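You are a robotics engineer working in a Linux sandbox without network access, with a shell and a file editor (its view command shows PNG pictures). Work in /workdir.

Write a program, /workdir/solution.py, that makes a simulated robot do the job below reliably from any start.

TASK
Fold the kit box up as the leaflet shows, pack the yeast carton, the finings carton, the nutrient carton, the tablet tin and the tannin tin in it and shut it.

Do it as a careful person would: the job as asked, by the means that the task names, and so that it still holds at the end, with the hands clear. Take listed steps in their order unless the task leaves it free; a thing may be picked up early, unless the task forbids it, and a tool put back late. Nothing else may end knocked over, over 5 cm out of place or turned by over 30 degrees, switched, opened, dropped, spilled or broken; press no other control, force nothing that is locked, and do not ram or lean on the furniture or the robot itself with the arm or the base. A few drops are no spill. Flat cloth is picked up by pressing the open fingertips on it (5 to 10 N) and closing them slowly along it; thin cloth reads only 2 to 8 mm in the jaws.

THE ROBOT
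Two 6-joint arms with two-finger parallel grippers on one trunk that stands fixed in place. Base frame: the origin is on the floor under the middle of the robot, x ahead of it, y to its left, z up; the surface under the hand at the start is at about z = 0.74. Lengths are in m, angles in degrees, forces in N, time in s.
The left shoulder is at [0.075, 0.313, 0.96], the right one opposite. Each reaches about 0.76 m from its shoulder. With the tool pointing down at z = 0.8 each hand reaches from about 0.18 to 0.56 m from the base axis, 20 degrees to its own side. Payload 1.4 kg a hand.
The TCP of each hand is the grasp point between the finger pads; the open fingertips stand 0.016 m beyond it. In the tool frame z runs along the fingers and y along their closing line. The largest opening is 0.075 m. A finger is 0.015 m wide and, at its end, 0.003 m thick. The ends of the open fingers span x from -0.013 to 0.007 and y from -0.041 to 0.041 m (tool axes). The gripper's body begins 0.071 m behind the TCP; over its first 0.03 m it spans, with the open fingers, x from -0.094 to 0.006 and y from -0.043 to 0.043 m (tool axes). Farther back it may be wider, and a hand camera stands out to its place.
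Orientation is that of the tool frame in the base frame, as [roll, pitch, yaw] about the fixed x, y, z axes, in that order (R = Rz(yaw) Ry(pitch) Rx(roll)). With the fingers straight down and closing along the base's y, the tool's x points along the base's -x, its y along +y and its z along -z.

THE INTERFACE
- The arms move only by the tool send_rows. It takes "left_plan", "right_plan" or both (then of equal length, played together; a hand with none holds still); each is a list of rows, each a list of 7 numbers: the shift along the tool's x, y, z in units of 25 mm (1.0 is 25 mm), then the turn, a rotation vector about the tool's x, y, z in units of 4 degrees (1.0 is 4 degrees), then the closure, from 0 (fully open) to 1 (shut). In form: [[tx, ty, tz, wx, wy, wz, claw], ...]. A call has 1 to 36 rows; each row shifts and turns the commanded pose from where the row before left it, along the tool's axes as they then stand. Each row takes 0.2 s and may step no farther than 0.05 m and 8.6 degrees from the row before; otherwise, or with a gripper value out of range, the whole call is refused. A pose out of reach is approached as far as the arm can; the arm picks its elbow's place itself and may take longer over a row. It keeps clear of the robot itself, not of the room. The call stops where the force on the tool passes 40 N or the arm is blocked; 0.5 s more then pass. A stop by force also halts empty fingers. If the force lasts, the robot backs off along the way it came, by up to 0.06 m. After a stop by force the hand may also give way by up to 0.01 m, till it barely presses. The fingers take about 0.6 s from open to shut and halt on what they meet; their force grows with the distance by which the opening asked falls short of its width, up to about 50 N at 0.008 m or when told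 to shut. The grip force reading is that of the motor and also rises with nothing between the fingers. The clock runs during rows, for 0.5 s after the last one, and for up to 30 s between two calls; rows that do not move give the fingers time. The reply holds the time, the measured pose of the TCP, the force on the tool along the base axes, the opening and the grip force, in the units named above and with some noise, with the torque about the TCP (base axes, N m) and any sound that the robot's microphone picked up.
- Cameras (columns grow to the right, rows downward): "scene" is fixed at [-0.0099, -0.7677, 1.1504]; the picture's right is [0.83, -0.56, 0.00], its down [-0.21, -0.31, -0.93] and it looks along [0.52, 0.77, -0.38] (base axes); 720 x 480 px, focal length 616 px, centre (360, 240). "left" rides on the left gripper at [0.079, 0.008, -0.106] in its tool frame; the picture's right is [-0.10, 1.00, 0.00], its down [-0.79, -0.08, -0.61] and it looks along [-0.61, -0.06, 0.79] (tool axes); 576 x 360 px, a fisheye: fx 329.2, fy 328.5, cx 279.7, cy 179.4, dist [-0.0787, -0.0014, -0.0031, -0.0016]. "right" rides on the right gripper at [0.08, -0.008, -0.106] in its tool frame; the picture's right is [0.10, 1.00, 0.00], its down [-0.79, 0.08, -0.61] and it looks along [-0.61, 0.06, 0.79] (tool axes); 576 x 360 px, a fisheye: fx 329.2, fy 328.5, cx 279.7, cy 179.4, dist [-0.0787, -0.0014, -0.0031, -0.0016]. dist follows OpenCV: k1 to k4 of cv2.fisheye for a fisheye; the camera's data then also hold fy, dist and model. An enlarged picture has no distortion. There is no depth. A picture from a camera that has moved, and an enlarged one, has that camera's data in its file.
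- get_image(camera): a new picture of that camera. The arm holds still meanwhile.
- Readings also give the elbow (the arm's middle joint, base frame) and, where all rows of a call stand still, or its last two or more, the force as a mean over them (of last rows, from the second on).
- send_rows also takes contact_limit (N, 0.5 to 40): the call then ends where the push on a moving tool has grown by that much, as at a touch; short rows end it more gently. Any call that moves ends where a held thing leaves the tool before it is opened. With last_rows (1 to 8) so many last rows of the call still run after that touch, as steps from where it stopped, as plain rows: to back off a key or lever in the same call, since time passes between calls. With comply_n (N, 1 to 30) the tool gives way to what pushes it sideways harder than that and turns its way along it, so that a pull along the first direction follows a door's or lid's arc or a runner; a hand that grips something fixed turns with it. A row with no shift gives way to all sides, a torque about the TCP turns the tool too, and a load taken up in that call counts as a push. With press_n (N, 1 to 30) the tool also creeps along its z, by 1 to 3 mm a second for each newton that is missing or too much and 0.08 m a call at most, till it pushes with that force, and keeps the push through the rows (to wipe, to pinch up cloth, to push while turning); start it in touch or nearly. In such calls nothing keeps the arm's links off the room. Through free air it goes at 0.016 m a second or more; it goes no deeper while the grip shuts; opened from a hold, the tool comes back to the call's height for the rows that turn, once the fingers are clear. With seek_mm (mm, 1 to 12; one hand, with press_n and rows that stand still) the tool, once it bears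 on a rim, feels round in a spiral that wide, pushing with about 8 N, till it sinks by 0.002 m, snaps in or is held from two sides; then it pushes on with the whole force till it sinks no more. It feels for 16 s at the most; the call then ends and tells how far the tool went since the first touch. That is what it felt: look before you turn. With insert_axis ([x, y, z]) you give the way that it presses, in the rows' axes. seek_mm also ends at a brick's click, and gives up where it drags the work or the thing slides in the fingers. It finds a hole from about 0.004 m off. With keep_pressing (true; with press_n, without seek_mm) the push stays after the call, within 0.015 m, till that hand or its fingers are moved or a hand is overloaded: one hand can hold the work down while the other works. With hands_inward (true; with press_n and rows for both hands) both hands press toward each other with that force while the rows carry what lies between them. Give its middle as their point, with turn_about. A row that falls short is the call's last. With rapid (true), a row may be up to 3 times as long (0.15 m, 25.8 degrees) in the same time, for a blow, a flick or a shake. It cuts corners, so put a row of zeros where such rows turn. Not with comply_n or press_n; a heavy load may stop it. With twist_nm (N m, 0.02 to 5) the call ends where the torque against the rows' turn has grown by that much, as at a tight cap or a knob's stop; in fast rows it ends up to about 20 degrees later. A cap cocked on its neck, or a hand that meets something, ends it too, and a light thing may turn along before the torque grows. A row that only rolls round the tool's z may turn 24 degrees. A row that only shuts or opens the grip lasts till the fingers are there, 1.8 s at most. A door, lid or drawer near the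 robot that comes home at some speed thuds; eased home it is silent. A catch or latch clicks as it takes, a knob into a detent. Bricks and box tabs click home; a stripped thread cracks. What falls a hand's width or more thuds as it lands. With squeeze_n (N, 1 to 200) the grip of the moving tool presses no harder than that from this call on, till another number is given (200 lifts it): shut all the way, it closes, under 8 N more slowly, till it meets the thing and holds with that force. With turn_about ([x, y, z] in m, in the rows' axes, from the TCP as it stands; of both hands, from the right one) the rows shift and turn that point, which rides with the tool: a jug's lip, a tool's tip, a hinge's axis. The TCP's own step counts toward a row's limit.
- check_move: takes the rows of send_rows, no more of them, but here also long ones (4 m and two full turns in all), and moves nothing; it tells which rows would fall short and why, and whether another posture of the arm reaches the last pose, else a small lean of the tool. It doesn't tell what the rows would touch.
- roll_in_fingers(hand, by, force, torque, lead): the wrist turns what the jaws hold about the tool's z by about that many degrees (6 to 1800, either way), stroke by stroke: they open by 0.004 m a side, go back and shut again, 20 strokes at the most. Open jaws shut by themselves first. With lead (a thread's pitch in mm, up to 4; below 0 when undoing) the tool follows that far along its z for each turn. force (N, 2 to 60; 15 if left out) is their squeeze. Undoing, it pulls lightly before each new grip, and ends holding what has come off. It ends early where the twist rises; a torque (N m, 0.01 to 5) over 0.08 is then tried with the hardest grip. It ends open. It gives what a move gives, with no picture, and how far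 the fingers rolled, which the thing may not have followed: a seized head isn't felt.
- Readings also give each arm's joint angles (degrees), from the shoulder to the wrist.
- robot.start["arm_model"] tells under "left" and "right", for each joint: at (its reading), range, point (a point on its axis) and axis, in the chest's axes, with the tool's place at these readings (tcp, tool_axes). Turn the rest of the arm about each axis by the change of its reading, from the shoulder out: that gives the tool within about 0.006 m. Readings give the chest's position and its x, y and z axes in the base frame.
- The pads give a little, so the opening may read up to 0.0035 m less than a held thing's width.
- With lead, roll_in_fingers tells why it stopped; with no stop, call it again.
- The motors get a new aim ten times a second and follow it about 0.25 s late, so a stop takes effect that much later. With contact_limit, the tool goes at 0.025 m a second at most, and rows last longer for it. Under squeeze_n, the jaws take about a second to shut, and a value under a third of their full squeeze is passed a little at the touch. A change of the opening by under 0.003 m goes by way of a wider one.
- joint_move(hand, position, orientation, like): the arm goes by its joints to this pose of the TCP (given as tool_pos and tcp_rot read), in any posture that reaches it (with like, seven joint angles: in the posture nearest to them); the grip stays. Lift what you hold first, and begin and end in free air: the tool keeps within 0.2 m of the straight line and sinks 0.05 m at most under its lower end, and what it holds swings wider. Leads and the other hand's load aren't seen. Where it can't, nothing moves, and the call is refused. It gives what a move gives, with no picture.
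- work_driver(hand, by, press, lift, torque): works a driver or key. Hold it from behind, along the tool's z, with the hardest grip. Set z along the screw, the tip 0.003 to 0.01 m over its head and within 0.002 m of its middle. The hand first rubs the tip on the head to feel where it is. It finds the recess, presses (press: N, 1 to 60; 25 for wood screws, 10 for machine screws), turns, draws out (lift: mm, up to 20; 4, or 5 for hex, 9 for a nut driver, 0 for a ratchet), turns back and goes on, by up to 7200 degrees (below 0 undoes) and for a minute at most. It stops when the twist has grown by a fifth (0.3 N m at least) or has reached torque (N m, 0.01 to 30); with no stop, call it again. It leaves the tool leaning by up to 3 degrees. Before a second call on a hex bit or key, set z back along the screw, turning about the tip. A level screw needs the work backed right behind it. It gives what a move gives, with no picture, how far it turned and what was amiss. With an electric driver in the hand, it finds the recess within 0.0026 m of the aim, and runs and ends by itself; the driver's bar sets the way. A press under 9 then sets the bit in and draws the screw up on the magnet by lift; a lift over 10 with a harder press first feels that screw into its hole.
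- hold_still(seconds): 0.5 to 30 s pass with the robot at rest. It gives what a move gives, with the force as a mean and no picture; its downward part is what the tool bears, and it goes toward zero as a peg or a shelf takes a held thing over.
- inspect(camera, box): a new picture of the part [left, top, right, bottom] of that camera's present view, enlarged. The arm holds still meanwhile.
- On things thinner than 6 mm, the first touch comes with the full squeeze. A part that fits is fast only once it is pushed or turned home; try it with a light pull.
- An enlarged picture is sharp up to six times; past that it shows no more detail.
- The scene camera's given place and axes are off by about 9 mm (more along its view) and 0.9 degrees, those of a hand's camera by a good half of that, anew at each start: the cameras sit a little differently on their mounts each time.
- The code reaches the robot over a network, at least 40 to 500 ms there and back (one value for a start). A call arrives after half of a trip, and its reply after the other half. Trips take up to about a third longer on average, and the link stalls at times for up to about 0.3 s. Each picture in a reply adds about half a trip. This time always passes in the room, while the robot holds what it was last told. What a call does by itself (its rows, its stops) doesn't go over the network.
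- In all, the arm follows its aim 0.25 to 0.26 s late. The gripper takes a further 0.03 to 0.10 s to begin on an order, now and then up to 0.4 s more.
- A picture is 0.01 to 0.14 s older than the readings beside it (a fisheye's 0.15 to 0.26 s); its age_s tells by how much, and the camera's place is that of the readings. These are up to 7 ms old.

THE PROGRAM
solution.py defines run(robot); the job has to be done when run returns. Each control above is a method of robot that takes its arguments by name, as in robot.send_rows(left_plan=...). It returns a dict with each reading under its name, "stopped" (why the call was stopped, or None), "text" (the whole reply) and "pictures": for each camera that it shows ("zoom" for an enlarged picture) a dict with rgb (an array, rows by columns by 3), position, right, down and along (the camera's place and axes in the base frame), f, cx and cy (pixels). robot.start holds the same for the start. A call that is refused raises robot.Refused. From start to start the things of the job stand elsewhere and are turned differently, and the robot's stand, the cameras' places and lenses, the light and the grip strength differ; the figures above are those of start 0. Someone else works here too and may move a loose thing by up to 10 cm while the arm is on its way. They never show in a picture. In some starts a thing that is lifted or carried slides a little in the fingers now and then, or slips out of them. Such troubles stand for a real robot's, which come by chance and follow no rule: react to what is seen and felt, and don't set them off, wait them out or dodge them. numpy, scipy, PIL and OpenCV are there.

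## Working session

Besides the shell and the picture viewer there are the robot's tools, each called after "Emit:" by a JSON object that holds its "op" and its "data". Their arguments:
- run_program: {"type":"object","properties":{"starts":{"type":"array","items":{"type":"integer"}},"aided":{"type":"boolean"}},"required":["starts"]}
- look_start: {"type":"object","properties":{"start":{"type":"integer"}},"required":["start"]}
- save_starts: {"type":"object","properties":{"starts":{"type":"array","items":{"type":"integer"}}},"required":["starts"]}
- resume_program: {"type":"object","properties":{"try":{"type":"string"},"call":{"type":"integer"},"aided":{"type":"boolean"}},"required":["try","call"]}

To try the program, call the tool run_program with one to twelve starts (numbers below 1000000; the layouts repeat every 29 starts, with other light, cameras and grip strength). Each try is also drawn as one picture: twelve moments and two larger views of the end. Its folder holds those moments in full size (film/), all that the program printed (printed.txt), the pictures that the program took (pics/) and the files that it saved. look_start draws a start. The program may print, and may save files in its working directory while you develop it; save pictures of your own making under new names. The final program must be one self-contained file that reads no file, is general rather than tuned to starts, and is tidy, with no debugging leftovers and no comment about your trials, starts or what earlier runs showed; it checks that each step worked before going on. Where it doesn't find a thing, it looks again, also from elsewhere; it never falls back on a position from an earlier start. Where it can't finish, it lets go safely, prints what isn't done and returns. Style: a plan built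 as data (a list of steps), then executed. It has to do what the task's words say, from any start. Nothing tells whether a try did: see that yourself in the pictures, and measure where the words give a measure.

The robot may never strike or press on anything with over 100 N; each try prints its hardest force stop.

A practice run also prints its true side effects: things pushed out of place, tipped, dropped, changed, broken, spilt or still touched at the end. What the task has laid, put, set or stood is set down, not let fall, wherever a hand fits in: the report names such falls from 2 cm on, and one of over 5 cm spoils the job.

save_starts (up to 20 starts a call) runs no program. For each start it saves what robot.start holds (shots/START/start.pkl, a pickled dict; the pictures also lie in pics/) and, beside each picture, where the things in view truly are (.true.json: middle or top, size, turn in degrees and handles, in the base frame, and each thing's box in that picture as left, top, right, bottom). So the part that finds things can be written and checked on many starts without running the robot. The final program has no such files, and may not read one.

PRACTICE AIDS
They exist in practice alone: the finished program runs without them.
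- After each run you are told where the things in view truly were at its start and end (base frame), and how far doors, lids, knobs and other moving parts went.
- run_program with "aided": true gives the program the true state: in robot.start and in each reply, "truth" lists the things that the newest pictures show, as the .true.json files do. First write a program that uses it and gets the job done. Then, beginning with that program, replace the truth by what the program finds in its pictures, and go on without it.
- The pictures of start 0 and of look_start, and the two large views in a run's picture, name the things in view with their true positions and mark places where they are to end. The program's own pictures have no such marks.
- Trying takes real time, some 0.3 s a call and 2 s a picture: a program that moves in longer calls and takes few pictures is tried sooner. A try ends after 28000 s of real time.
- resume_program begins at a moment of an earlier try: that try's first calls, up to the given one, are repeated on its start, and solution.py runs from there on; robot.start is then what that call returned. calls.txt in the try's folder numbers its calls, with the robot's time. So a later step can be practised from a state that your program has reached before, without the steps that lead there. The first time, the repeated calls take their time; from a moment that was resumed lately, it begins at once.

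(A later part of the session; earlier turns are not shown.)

```bash
cd /workdir/dev; cat steps.py | sed -n 860,1130p
```

```text
                locked = self.straddle(arm, front) and self.lock_front(arm, front)
            height = front.height(arm)
            self.mover.follow(arm, [front.astride(0.012, opening, height) for opening in [arm.opening + 0.004] * 3 + [0.034] * 3])
            self.let_up(self.other(arm))
            self.mover.line(arm, front.astride(0.012, 0.034, 0.09), free=True)
            self.park(self.other(arm))
            if locked:
                self.box.fixed |= {'front', 'top', 'front ear+', 'front ear-'}
            self.locate(arm, ROLLED if locked else {'front': 48, 'top': 55, 'inner': 50})
        return 'front' in self.box.fixed

    def straddle(self, arm, front):
        """Roll the inner wall in, till the hand stands astride the doubled wall."""
        mover = self.mover

        def move(way):
            steps = between(mover.here(arm), way, 0.005, 4)
            mover.follow(arm, [Way(step.tool, opening, way.force) for step, opening in
                               zip(steps + steps[-1:], [arm.asked] + [step.opening for step in steps])], squeeze_n=45)
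        for lean in (front.STEEP, 48, 38, 28, 17, 6):
            for _ in range(2):
                move(front.rolling(lean))
                if self.steer(arm, front, front.upright(lean)) < front.upright(lean) + 5:
                    break
        for _ in range(3):
            for press in (0, 3, 6):
                move(front.rolling(5, front.radius - 0.02, press))
                self.steer(arm, front, front.upright(5))
                if front.height(arm) < 0.026:
                    return True
            for opening in (0.03, 0.026, 0.022, 0.018):
                self.squeeze(arm, front.way((0.002, front.height(arm)), 2, opening, (front.push / 3, -10)), 45)
                if front.height(arm) < 0.026:
                    return True
            front.push /= 2
            mover.follow(arm, [front.way((0.008, front.height(arm) + 0.003), 5, opening) for opening in (0.018, 0.018, 0.03, 0.036)])
        return False

    def lock_front(self, arm, front):
        """One hand, astride the rolled wall, squeezes it till its tabs stand over the slots; the other presses them home."""
        mover, other = self.mover, self.other(arm)

        def astride(opening, ask, height=None, press=0.0, lean=0.0):
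            return front.astride(opening, ask, height or front.height(arm), press, lean)
        mover.follow(arm, [astride(0.02, arm.asked)], rest=2)
        for lean in (0, 4, -4):
            mover.line(arm, astride(0.018, 0.026, 0.008), 0.005, rest=2)
            self.squeeze(arm, astride(0.01, 0.0, press=-3, lean=lean), 200)
            if arm.opening < 0.0098:
                break
        shut, slack = arm.opening, 0.0002
        if not 0.006 < shut < 0.013:
            return False
        for reach in (0.0, 0.006, -0.005):
            for _ in range(3):
                mover.follow(arm, [astride(0.01, shut + slack)], rest=5)
                if arm.opening < shut + 0.001 and arm.grip < 18:
                    break
                slack += 0.0004 if arm.grip >= 18 else -0.0004
                self.squeeze(arm, astride(0.01, 0.0), 200)
            if mover.clicks >= 2:
                break
            self.let_up(other)
            self.press_ridge(other, front, reach)
            if mover.clicks >= 2:
                break
            self.squeeze(arm, astride(0.01, 0.0), 200)
        return mover.clicks >= 2

    def ridge_options(self, arm, alongs, behind, reach=0.0):
        """Ways to lay a finger across the rolled wall's top, from behind it (1) or from before it (-1)."""
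        options = []
        for along, swing, (lean, camera) in itertools.product(alongs, (0, 20, -20), ((55, 90), (55, -90), (46, 90), (46, -90), (36, 0))):
            slant = turn(UP, swing + 90 - 90 * behind) @ turn([-1, 0, 0], lean)
            tool = hand(np.zeros(3), slant @ -UP, slant @ turn(UP, camera) @ [0, -1, 0])
            edges = finger_edges(tool, 0.0)
            onward = behind * edges[:, 1]
            lowest = edges[np.argmax(onward - 2 * edges[:, 2] - (onward > onward[edges[:, 2].argmin()] + 0.013 + reach))]
            way = Way(self.box.frame() @ pose(position=[along, 0.005 - END_Y + 0.001 * behind, 0.0545] - lowest) @ tool, 0.0)
            options.append(Option(arm, [lifted(way, 0.015), way], self.box, ('front', 'top', 'inner', 'front ear+', 'front ear-'),
                                  abs(swing) / 1000 + (lean == 46) * 0.03))
        return options

    def press_ridge(self, arm, front, reach):
        """Press the rolled wall's top down till both tabs have clicked."""
        mover, beside = self.mover, self.cloud(self.other(arm))
        ridge = max(self.ridge_options(arm, front.camera_side * np.array([0.06, 0.074]), 1, reach),
                    key=lambda o: min(o.rate(self.room)[0], self.room.apart(self.room.postures(arm, o.ways)[1], beside) + 0.1 - o.cost))
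        above, way = ridge.ways
        self.robot.say('ridge', ridge.rate(self.room), self.room.apart(self.room.postures(arm, ridge.ways)[1], beside), ridge.cost)
        onward = self.box.frame()[:3, :3] @ [0, -1, 0]
        behind = Way(pose(position=-0.04 * onward + 0.01 * UP) @ above.tool, 0.0)
        mover.line(arm, lifted(behind, 0.015), free=True)
        mover.line(arm, above, 0.012, free=True)
        mover.trim(arm, 0.002)
        mover.follow(arm, [lifted(way, 0.009), lifted(way, 0.004)] + [Way(way.tool, 0.0, [0, 0, -3])] * 2)
        for press in (9, 15, 22):
            if mover.clicks < 2 and arm.tool()[2, 3] > way.tool[2, 3] - 0.012:
                mover.follow(arm, [Way(way.tool, 0.0, (press - less) * (0.25 * onward - UP)) for less in (3, 0)], rest=3)
        mover.follow(arm, [Way(way.tool, 0.0, -5 * UP), way, above])

    # ---- the lid
    def floor_holds(self):
        return self.hold_options(-1, [(0, y) for y in (0.0, 0.02, 0.035)])

    def pushing_options(self, marks):
        options = []
        for camera, swing in itertools.product((60, -60, 90, -90, 120, -120), (0, -20, 20, -40, 40)):
            lid = Lid(self.box, camera, swing)
            ways = lid.nearing(*marks(lid)[0][:3]) + [lid.way(*mark) for mark in marks(lid)]
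            option = Option(self.arm_at(1), ways, self.box, ('back', 'lid', 'flap', 'wing+', 'wing-', 'back ear+', 'back ear-', 'side+', 'side-'),
                            abs(swing) / 1000 + abs(abs(camera) - 90) / 1000, lid=lid, marks=marks)
            option.keep_off([Slab(self.box.frame(), [-1, -1, -1], [1, 1, 0])])
            options.append(option)
        return options

    def push_lid(self, option):
        arm, lid = option.arm, option.how['lid']
        self.robot.say('push', option.rate(self.room), option.cost, lid.camera, lid.swing)
        self.travel(arm, option.ways[0])
        marks = option.how['marks'](lid)
        for way in lid.nearing(*marks[0][:3])[1:]:
            self.mover.line(arm, way, 0.012, free=True)
        for pair in zip(marks, marks[1:]):
            self.mover.follow(arm, lid.path(*pair))
        return marks[-1]

    def raise_back(self):
        """One hand holds the floor down, the other gets under the lid and pushes the back wall upright."""
        angles, hold = self.box.angles, None
        for _ in range(7):
            if angles['back'] > 32:
                break
            flat = self.lid_angle() < 8
            marks = Lid.prising if flat else Lid.raising
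            if hold is None:
                self.arrange(self.floor_holds(), self.pushing_options(marks))
                hold = self.best(self.floor_holds())
                if not self.hold_down(hold, 20):
                    hold = None
                    continue
            work = self.best(self.pushing_options(marks))
            arm, lid = work.arm, work.how['lid']
            back = [(18, 12, lid.FOOT, 0)] if flat else [(65, 10, 0.09, 0), (46, 3, lid.FAR, 0)]
            self.mover.follow(arm, lid.path(self.push_lid(work), *back))
            for way in lid.nearing(*back[-1][:3])[::-1]:
                self.mover.line(arm, way, free=True)
            self.locate(arm, {'back': 14 if flat else 42, 'lid': 5})
        if hold:
            self.let_up(hold.arm)
        return angles['back'] > 32

    def ridge_holds(self):
        holds = self.ridge_options(self.arm_at(-1), (0.0, -0.03, 0.03), -1)
        for hold in holds:
            hold.keep_off([Slab(self.box.panel('flap', back=90, lid=55), [-WING_X, FLAP_Y, 0], [WING_X, FLAP_END, CARD])])
        return holds

    def tuck_options(self):
        options = []
        for along, side in itertools.product((0.0, -0.02, 0.02), (1, -1)):
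            tuck = Tuck(self.box, along, side)
            options.append(Option(self.arm_at(-1), [lifted(tuck.way(0, 0.02), 0.04), tuck.way(0.4), tuck.way(1), tuck.seated(0.02)],
                                  self.box, HINGES, abs(along), tuck=tuck))
        return options

    def lower_lid(self):
        """One hand holds the front wall down while the other pushes the lid over, till its wings are inside the box."""
        self.arrange(self.ridge_holds(), self.pushing_options(Lid.shutting), self.tuck_options())
        hold, work = self.best(self.ridge_holds()), self.best(self.pushing_options(Lid.shutting))
        self.robot.say('shut', hold.rate(self.room), work.rate(self.room))
        if not self.hold_down(hold, 16):
            return None
        arm, lid = work.arm, work.how['lid']
        back, angle, radius, push = self.push_lid(work)
        for _ in range(4):
            short = angle - lid.measure(arm)
            self.robot.say('  short', short, push)
            if short < 3:
                break
            push += min(0.2 * short, 2.0)
            self.mover.follow(arm, [lid.way(back, angle, radius, push)], rest=2)
        if short > 5:
            self.let_up(hold.arm)
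            return None
        self.mover.follow(arm, [lid.way(90, angle, radius, 5.5)], rest=2)
        self.let_up(hold.arm)
        self.locate(hold.arm, {'back': 90, 'lid': 60, 'flap': self.box.angles['flap']})
        return lid

    def tuck_flap(self, lid):
        """One hand keeps the lid down while the other leads the flap in behind the front wall."""
        mover, work = self.mover, self.best(self.tuck_options())
        arm, tuck, other = work.arm, work.how['tuck'], self.other(work.arm)
        self.robot.say('tuck', work.rate(self.room), tuck.along, tuck.camera_side)
        tuck.take()
        self.travel(arm, lifted(tuck.way(0, 0.02), 0.04))
        mover.line(arm, tuck.way(0, 0.012), 0.012, free=True)
        mover.trim(arm, 0.002)
        mover.line(arm, tuck.way(0), 0.004)

        def both(ways, shares, pushes):
            holds = [lid.way(90, max(58, tuck.lid(share) - 2), lid.NEAR, 5, push) for share, push in zip(shares, pushes)]
            mover.send({hand: hand.aims(rows + rows[-1:]) for hand, rows in ((arm, ways), (other, holds))})

        def carry(shares):
            both([tuck.way(share) for share in shares], shares, [tuck.stage(share)[2].real for share in shares])
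            short = tuck.measure(arm)[0] - tuck.stage(shares[-1])[0]
            self.robot.say('   share', shares[-1], 'short', short * 1000, 'elev', tuck.measure(arm)[1], tuck.stage(shares[-1])[1], tuck.more)
            tuck.more = np.clip(tuck.more + 250 * short, -4, 5)
            return short
        marks = (0, 0.2, 0.4, 0.56, 0.68)
        for a, b in zip(marks, marks[1:]):
            short = carry(np.linspace(a, b, 6)[1:])
        for _ in range(3):
            if short > 0.003:
                short = carry([marks[-1]] * 2)
        carry(np.linspace(marks[-1], 1, 7)[1:])
        ways = between(tuck.way(1), tuck.seated(0.02), 0.002)
        both(ways, [1] * len(ways), np.linspace(tuck.stage(1)[2].real, 0, len(ways) + 1)[1:])
        mover.follow(other, [lid.way(90, 78, radius, off=off) for radius, off in ((lid.NEAR, 0.003), (lid.NEAR, 0.012), (0.07, 0.02), (lid.TOP, 0.015))])
        mover.follow(other, [lid.way(90, angle, lid.TOP, push) for angle, push in ((76, 0), (78, 1), (80, 3), (81, 5))], rest=2)
        steps = ((0.017, 2, 82, 5), (0.013, 3, 83, 5), (0.008, 3, 84, 5), (0.002, 3, 84, 6), (-0.005, 2, 85, 6), (-0.015, 0, 85, 6), (-0.04, 0, 85, 6))
        mover.send({arm: arm.aims([tuck.seated(depth, pull) for depth, pull, _, _ in steps + steps[-1:]]),
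                    other: other.aims([lid.way(90, angle, lid.TOP, push) for _, _, angle, push in steps + steps[-1:]])})
        mover.follow(other, [lid.way(90, angle, lid.TOP, push) for angle, push in ((87, 8), (89, 11), (90, 14))], rest=3)
        mover.follow(other, [lid.way(90, 90, lid.TOP, push) for push in (9, 4, 0)])
        self.let_up(other)

    def press_lid(self):
        """Press the tucked lid home, near its front edge; returns the arm that did it."""
        def options():
            top = apply(self.box.panel('lid'), [0, FLAP_Y - 0.025, 0])
            return [Option(arm, [lifted(way, 0.02), way], self.box, PANELS, lean / 1000)
                    for arm, lean, yaw, side in itertools.product(self.arms, (0, 20, 35), range(0, 360, 45), (1, -1))
                    for slant in [turn(UP, yaw) @ turn([1, 0, 0], lean)] for way in [Way(hand(top, slant @ -UP, slant @ [side, 0, 0]), 0.0)]]
        option = self.best(options())
        arm, (above, way) = option.arm, option.ways
        self.park(self.other(arm))
        self.travel(arm, above)
        down = Way(lifted(way, self.box.table + WALL + CARD - apply(way.tool, [0, 0, TIP])[2]).tool, 0.0, -6 * UP)
        self.mover.follow(arm, between(above, down, 0.005) + [Way(down.tool, 0.0, -press * UP) for press in (10, 14)], rest=3)
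        self.mover.follow(arm, [down])
        self.let_up(arm)
        return arm

    def lid_angle(self):
        return self.box.angles['back'] + self.box.angles['lid']

    def shut_lid(self):
        """Lower the lid, tuck its flap in and press it home."""
        box, pressed, pusher = self.box, False, self.arm_at(1)
        for _ in range(9):
            if self.lid_angle() > 176 and pressed:
                return True
            pressed = self.lid_angle() > 160
            if pressed:
                self.locate(self.press_lid(), SHUT)
                continue
            lid = self.lower_lid()
            if lid:
                self.tuck_flap(lid)
            else:
                self.let_up(pusher)
            box.angles.update(back=60, lid=60, flap=90 if lid else box.angles['flap'])
            self.park(pusher)
            self.locate(self.other(pusher), SHUT if lid else {'back': 50, 'lid': 30})
        return False
```

```bash
cd /workdir/dev; cat pack.py; cat room.py
```

```text
# ---------------------------------------------------------------- packing
def grip_way(frame, opening, lean, cant, camera_side):
    """Open fingers round a thing that stands on this frame, closing along the frame's y."""
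    slant = turn([0, 1, 0], lean) @ turn([1, 0, 0], cant)
    tool = hand(slant @ [0.003 * camera_side, 0, -0.008], slant @ -UP, slant @ [camera_side, 0, 0])
    return Way(frame @ pose(position=(0.004 - hand_points(tool, opening)[:, 2].min()) * UP) @ tool, opening)


class Transfer:
    """A way to take a thing, which stays where it is when the box is moved, and the ways to set it down in the box."""

    def __init__(self, taking, ease, settings, box):
        self.taking, self.ease, self.settings, self.slabs = taking, ease, settings, panel_slabs(box)

    def rate(self, room, motions=np.eye(4)[None]):
        points, back = room.postures(self.taking.arm, self.taking.ways)[1], np.linalg.inv(motions)
        points = np.einsum('mij,wpj->mwpi', back[:, :3, :3], points) + back[:, None, None, :3, 3]
        clear = np.min([(slab.distance(points) - GIRTH).min((1, 2)) for slab in self.slabs], 0)
        setting = np.max([setting.rate(room, motions) for setting in self.settings], 0)
        return np.minimum(self.ease, np.minimum(10 * (clear - 0.012), setting) - self.taking.cost)


class Later:
    """Stands for work that may wait for another move of the box."""

    @staticmethod
    def rate(_, motions):
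        return np.full(len(motions), 0.04)


class Packer:
    """Moves the goods from wherever they lie to their places in the box."""
    OVER = 0.085      # how high a thing is carried

    def __init__(self, job):
        self.job, self.box, self.room, self.mover = job, job.box, job.room, job.mover
        self.tray = job.room.things['tray']
        self.goods, self.packed = {}, set()

    def look(self, arm, target, distance):
        """Look down on a spot and note the goods that lie there."""
        picture, camera = self.job.view(arm, target, (distance, distance + 0.04),
                                        lambda cameras: -12 * np.linalg.norm((cameras[:, :3, 3] - target)[:, :2], axis=1))
        found = {name: find_good(name, picture, camera, arm.card, self.box.table + CARD) for name in GOODS}
        found = {name: good for name, good in found.items() if good and good.misfit < 0.004}
        self.goods.update(found)
        return found

    def nearer_arm(self, point):
        return self.job.left if point[1] > -0.05 else self.job.right

    def find(self, name):
        """Look where the thing was last seen, then on the tray, in the box and all over the table."""
        spots = [self.goods[name].frame[:3, 3]] if name in self.goods else []
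        spots += [self.tray.frame[:3, 3], self.box.frame()[:3, 3]]
        spots += sorted((np.array([x, y, self.box.table]) for x in (0.3, 0.5) for y in (-0.35, -0.1, 0.15, 0.38)),
                        key=lambda spot: np.linalg.norm(spot - spots[0]))
        self.goods.pop(name, None)
        for spot in spots:
            arm = self.nearer_arm(spot)
            self.job.park(self.job.other(arm))
            if name in self.look(arm, spot, 0.27):
                return self.goods[name]
        return None

    def is_packed(self, good):
        return (np.abs(apply(inv(self.box.frame()) @ good.frame, good.corners())[:, :2]) < (0.09, 0.066)).all()

    def setting_options(self, name, arm, width, lean, camera_side):
        ways = [grip_way(self.box.frame() @ pose(turn(UP, yaw), [*GOODS[name][2], CARD]), width + 0.012, lean, 0, camera_side) for yaw in (0, 180)]
        return [Option(arm, [lifted(way, self.OVER), way], self.box) for way in ways]

    def taking_options(self, good):
        others = [other.slab() for name, other in self.goods.items() if name != good.name and name not in self.packed]
        options = []
        for yaw in range(0, 180, 30 if good.round else 90):
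            width = good.size[0 if yaw == 90 else 1]
            for arm, lean, cant, side in itertools.product(self.job.arms, (0, 15, -15, 30, -30), (0, 12, -12), (1, -1)) if width < 0.058 else ():
                way = grip_way(good.frame @ pose(turn(UP, yaw)), min(width + 0.022, FULL_OPENING), lean, cant, side)
                cost = abs(lean) / 1000 + abs(cant) / 250 + 4 * (width - good.size[:2].min()) + 0.015 * self.job.tried[good.name, arm.side, lean, side]
                option = Option(arm, [lifted(way, 0.06), way], self.box, PANELS, cost, width=width, lean=lean, side=side)
                option.keep_off(others)
                options.append(option)
        return options

    def transfers(self, good, most=14):
        """The best ways to take a thing, at most two for each way that the hand then holds it."""
        self.room.things.pop('tray')
        rated = sorted(((option.rate(self.room)[0], option) for option in self.taking_options(good)), key=lambda pair: -pair[0])
        self.room.things['tray'] = self.tray
        transfers, counts = [], Counter()
        for ease, taking in rated:
            hold = taking.arm, taking.how['width'], taking.how['lean'], taking.how['side']
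            counts[hold] += 1
            if counts[hold] <= 2 and len(transfers) < most:
                transfers.append(Transfer(taking, ease, self.setting_options(good.name, *hold), self.box))
        return transfers

    def carry(self, good):
        """Take a thing, if it still lies where it was seen, and set it down in the box."""
        job, mover = self.job, self.mover
        transfer = job.best(self.transfers(good, 40))
        taking, setting = transfer.taking, job.best(transfer.settings)
        arm, width, way = taking.arm, taking.how['width'], taking.ways[1]
        job.robot.say(good.name, arm.side, transfer.rate(self.room), taking.how, good.misfit * 1000)
        job.tried[good.name, arm.side, taking.how['lean'], taking.how['side']] += 1
        job.park(job.other(arm))
        job.travel(arm, Way(lifted(way, 0.06).tool, FULL_OPENING))
        again = find_good(good.name, job.robot.get_image(camera=arm.side)['pictures'][arm.side], arm.camera(), arm.card, self.box.table + CARD)
        if again is None or again.misfit > 0.004:
            return
        self.goods[good.name], shift = again, (again.frame - good.frame)[:3, 3]
        job.robot.say('  shift', shift * 1000, again.misfit * 1000)
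        if np.linalg.norm(shift) > 0.025 or not good.round and abs(again.frame[:3, 0] @ good.frame[:3, 1]) > 0.3:
            return
        way = Way(pose(position=shift) @ way.tool, way.opening)
        mover.line(arm, lifted(way, 0.028), 0.012, free=True)
        mover.trim(arm, 0.002)
        mover.line(arm, way, 0.008)
        job.squeeze(arm, Way(way.tool, 0.0), 25)
        if abs(arm.opening - width) > 0.007:
            mover.follow(arm, [way], rest=4)
            mover.line(arm, lifted(way, 0.06), free=True)
            return
        mover.line(arm, Way(lifted(way, self.OVER).tool, 0.0), 0.012)
        above, way = (Way(way.tool, 0.0) for way in setting.ways)
        job.travel(arm, above, 0.035)
        if arm.opening < width - 0.007:
            return
        mover.line(arm, lifted(way, 0.03), 0.012)
        mover.trim(arm, 0.002)
        mover.follow(arm, between(mover.here(arm), way, 0.006) + [Way(way.tool, 0.0, -2.5 * UP)], rest=2)
        rests = Way(arm.tool(), 0.0)
        mover.follow(arm, [rests] + [Way(rests.tool, setting.ways[1].opening)], rest=5)
        mover.line(arm, setting.ways[0], 0.012, free=True)
        self.goods[good.name] = Good(good.name, self.box.frame() @ pose(position=[*GOODS[good.name][2], CARD]), good.size, 0.0)

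    def pack(self, name):
        for attempt in range(8):
            good = self.find(name)
            if good is None or self.is_packed(good):
                self.packed.add(name)
                return good is not None
            self.packed.discard(name)
            if attempt:
                self.job.locate(self.nearer_arm(self.box.frame()[:3, 3]))
            if self.job.best(self.transfers(good, 40)).rate(self.room)[0] < 0.03:
                self.job.arrange(self.transfers(good, 24), *[self.transfers(other, 8) + [Later] for other in self.goods.values()
                                                             if other is not good and other.name not in self.packed])
            self.carry(good)
        return False

    def check(self):
        """Look into the box once more, and fetch what is not there."""
        spot = self.box.frame()[:3, 3]
        self.job.park(self.job.other(self.nearer_arm(spot)))
        seen = self.look(self.nearer_arm(spot), spot, 0.27)
        return all(name in seen and self.is_packed(seen[name]) or self.pack(name) for name in GOODS)


# ---------------------------------------------------------------- room to move
# A finger from its end on: place along the tool's z, its back along x, its thickness
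FINGER = np.array([(0.016, -0.007, 0.003), (0.0, -0.018, 0.008), (-0.015, -0.028, 0.012), (-0.03, -0.04, 0.016),
                   (-0.045, -0.06, 0.02), (-0.052, -0.094, 0.02), (-0.065, -0.094, 0.023)])


def make_hand(spacing):
    """Points on the hand (tool frame), and the way each goes as the jaws open."""
    def row(a, b):
        return np.linspace(a, b, 2 + int(np.abs(np.subtract(a, b)).max() / spacing))
    rows = np.unique(np.vstack([row(a, b) for a, b in zip(FINGER, FINGER[1:])]).round(6), axis=0)
    finger = np.array([(x, y, z) for z, back, thick in rows for x in row(back, 0.007) for y in (0.0, thick)])
    body = list(itertools.product(row(-0.094, 0.006), row(-0.043, 0.043), (-0.071, -0.101)))
    body += itertools.product(row(0.025, 0.098), (-0.02, 0.02), (-0.09, -0.125))
    body += [(-0.044 + 0.034 * np.cos(a), 0.034 * np.sin(a), z) for a in np.arange(6) * np.pi / 3 for z in (-0.13, -0.165)]
    return (np.vstack([finger, finger * [1, -1, 1], body]),
            np.outer([0.5] * len(finger) + [-0.5] * len(finger) + [0.0] * len(body), [0, 1, 0]))


HAND, HAND_OPENS = make_hand(0.036)
SKIN, SKIN_OPENS = make_hand(0.012)
LINKS = np.array([[1 - s, s, 0, 0] for s in (0.5, 0.75)] + [[0, 1 - s, s, 0] for s in np.linspace(0, 1, 6)]
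                 + [[0, 0, 0.5, 0.5], [0, 0, 0, 1]])
BOARD = np.array([[-0.3, -0.455, 0.825], [0.155, 0.455, 0.882]])      # the robot's own shoulder board
COLUMN, OVERHANG = 0.09, 0.1      # how near the robot's column, and how far past the table's edge, flat card may lie
CELL = 0.005
GRID = np.stack(np.meshgrid(np.arange(0.0, 0.9, CELL), np.arange(-0.8, 0.7, CELL), indexing='ij'), -1)
GIRTH = np.r_[np.zeros(len(HAND)), np.full(len(LINKS), 0.038)]


def hand_points(tool, opening):
    return apply(tool, HAND + HAND_OPENS * opening)


def skin_points(ways):
    return np.vstack([apply(way.tool, SKIN + SKIN_OPENS * way.opening) for way in ways])


def finger_edges(tool, opening):
    """Points close together along the fingers' outer edges."""
    rows = np.vstack([np.linspace(a, b, 8, endpoint=False) for a, b in zip(FINGER[:4], FINGER[1:])])
    return apply(tool, [(x, side * (opening / 2 + thick), z) for z, back, thick in rows for x in (back, 0.007) for side in (1, -1)])


def footprint(box):
    """Points round the parts of the box that lie low, in the base frame."""
    points = []
    for name, frame in panel_frames(box.angles).items():
        outline = np.c_[PANELS[name][3], np.zeros(len(PANELS[name][3]))]
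        for a, b in zip(outline, np.roll(outline, 1, 0)):
            points += list(apply(frame, np.linspace(a, b, 1 + int(np.linalg.norm(b - a) / 0.03), endpoint=False)))
    return apply(box.frame(), [point for point in points if point[2] < 0.06])


class Slab:
    """A block that the arms keep clear of."""

    def __init__(self, frame, low, high):
        self.frame, self.low, self.high = frame, np.array(low, float), np.array(high, float)

    def distance(self, points):
        local = apply(inv(self.frame), points)
        outside = np.maximum(self.low - local, local - self.high)
        return np.linalg.norm(np.maximum(outside, 0), axis=-1) + np.minimum(outside.max(-1), 0)


def panel_slabs(box, skip=(), low=False):
    """The panels that stand up from the table; with low, the flat ones too."""
    slabs = []
    for name, frame in panel_frames(box.angles).items():
        outline = np.array(PANELS[name][3])
        if name not in skip and (low or apply(frame, np.c_[outline, np.zeros(len(outline))])[:, 2].max() > 0.008):
            slabs.append(Slab(box.frame() @ frame, [*outline.min(0), -0.002], [*outline.max(0), CARD + 0.002]))
    return slabs


class Room:
    """What is in the arms' way."""

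    def __init__(self):
        self.board = Slab(np.eye(4), *BOARD)
        self.things, self.table, self.edge = {}, None, None
        self.free = np.zeros(GRID.shape[:2])      # distance from each point of the table to the nearest thing or edge

    def map(self):
        points = np.dstack([GRID, np.full(GRID.shape[:2], self.table)])
        free = points[..., 0] > max(self.edge - OVERHANG, COLUMN)
        for slab in self.things.values():
            free &= slab.distance(points) > 0.001
        self.free = (distance_transform_edt(free) - distance_transform_edt(~free)) * CELL

    def margin(self, points):
        cells = np.round((points[..., :2] - GRID[0, 0]) / CELL).astype(int)
        return self.free[np.clip(cells[..., 0], 0, len(GRID) - 1), np.clip(cells[..., 1], 0, GRID.shape[1] - 1)]

    @staticmethod
    def postures(arm, ways, motions=np.eye(4)[None]):
        """For each motion of each way: how far the joints keep from their ends (radians), and points on the arm."""
        tools = (motions[:, None] @ np.array([way.tool for way in ways])).reshape(-1, 4, 4)
        q, spare, joints = arm.chain.inverse(tools)
        q = q - arm.errors[:6]
        free = np.minimum(np.minimum(q - arm.chain.low, arm.chain.high - q).min(1) - 0.03, 8 * (spare - 0.008))
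        local = np.tile(HAND + HAND_OPENS * np.array([way.opening for way in ways])[:, None, None], (len(motions), 1, 1))
        return free, np.concatenate([local @ tools[:, :3, :3].transpose(0, 2, 1) + tools[:, None, :3, 3], LINKS @ joints], 1)

    @staticmethod
    def apart(points, others):
        """Ease of two arms beside each other."""
        tree = [cKDTree(others[:, part].reshape(-1, 3)) for part in (GIRTH == 0, GIRTH > 0)]
        least = min((tree[0].query(points)[0] - GIRTH).min(), (tree[1].query(points)[0] - GIRTH - GIRTH.max() - 0.015).min())
        return 10 * (least - 0.025)

    def ease(self, arm, ways, motions=np.eye(4)[None]):
        """Above 0 where the arm can follow the ways, so moved, with room to spare; 0.1 is about 6 degrees or 1 cm."""
        free, points = self.postures(arm, ways, motions)
        points = points[free > -0.3]
        hands = points[:, GIRTH == 0]
        foot = np.linalg.norm(hands[..., :2] - arm.chain.points[0, :2], axis=-1) - 0.085
        rooms = [np.where(hands[..., 2] > self.board.high[2], foot, 1.0), self.board.distance(hands) - 0.024]
        rooms += [slab.distance(points) - GIRTH - 0.012 for slab in self.things.values()]
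        if self.things:
            rooms.append(np.where(hands[..., 2] < self.table + 0.011, hands[..., 0] - self.edge + 0.005, 1.0))
        free[free > -0.3] = np.minimum(free[free > -0.3], 10 * np.hstack(rooms).min(1))
        return free.reshape(len(motions), -1).min(1)
```

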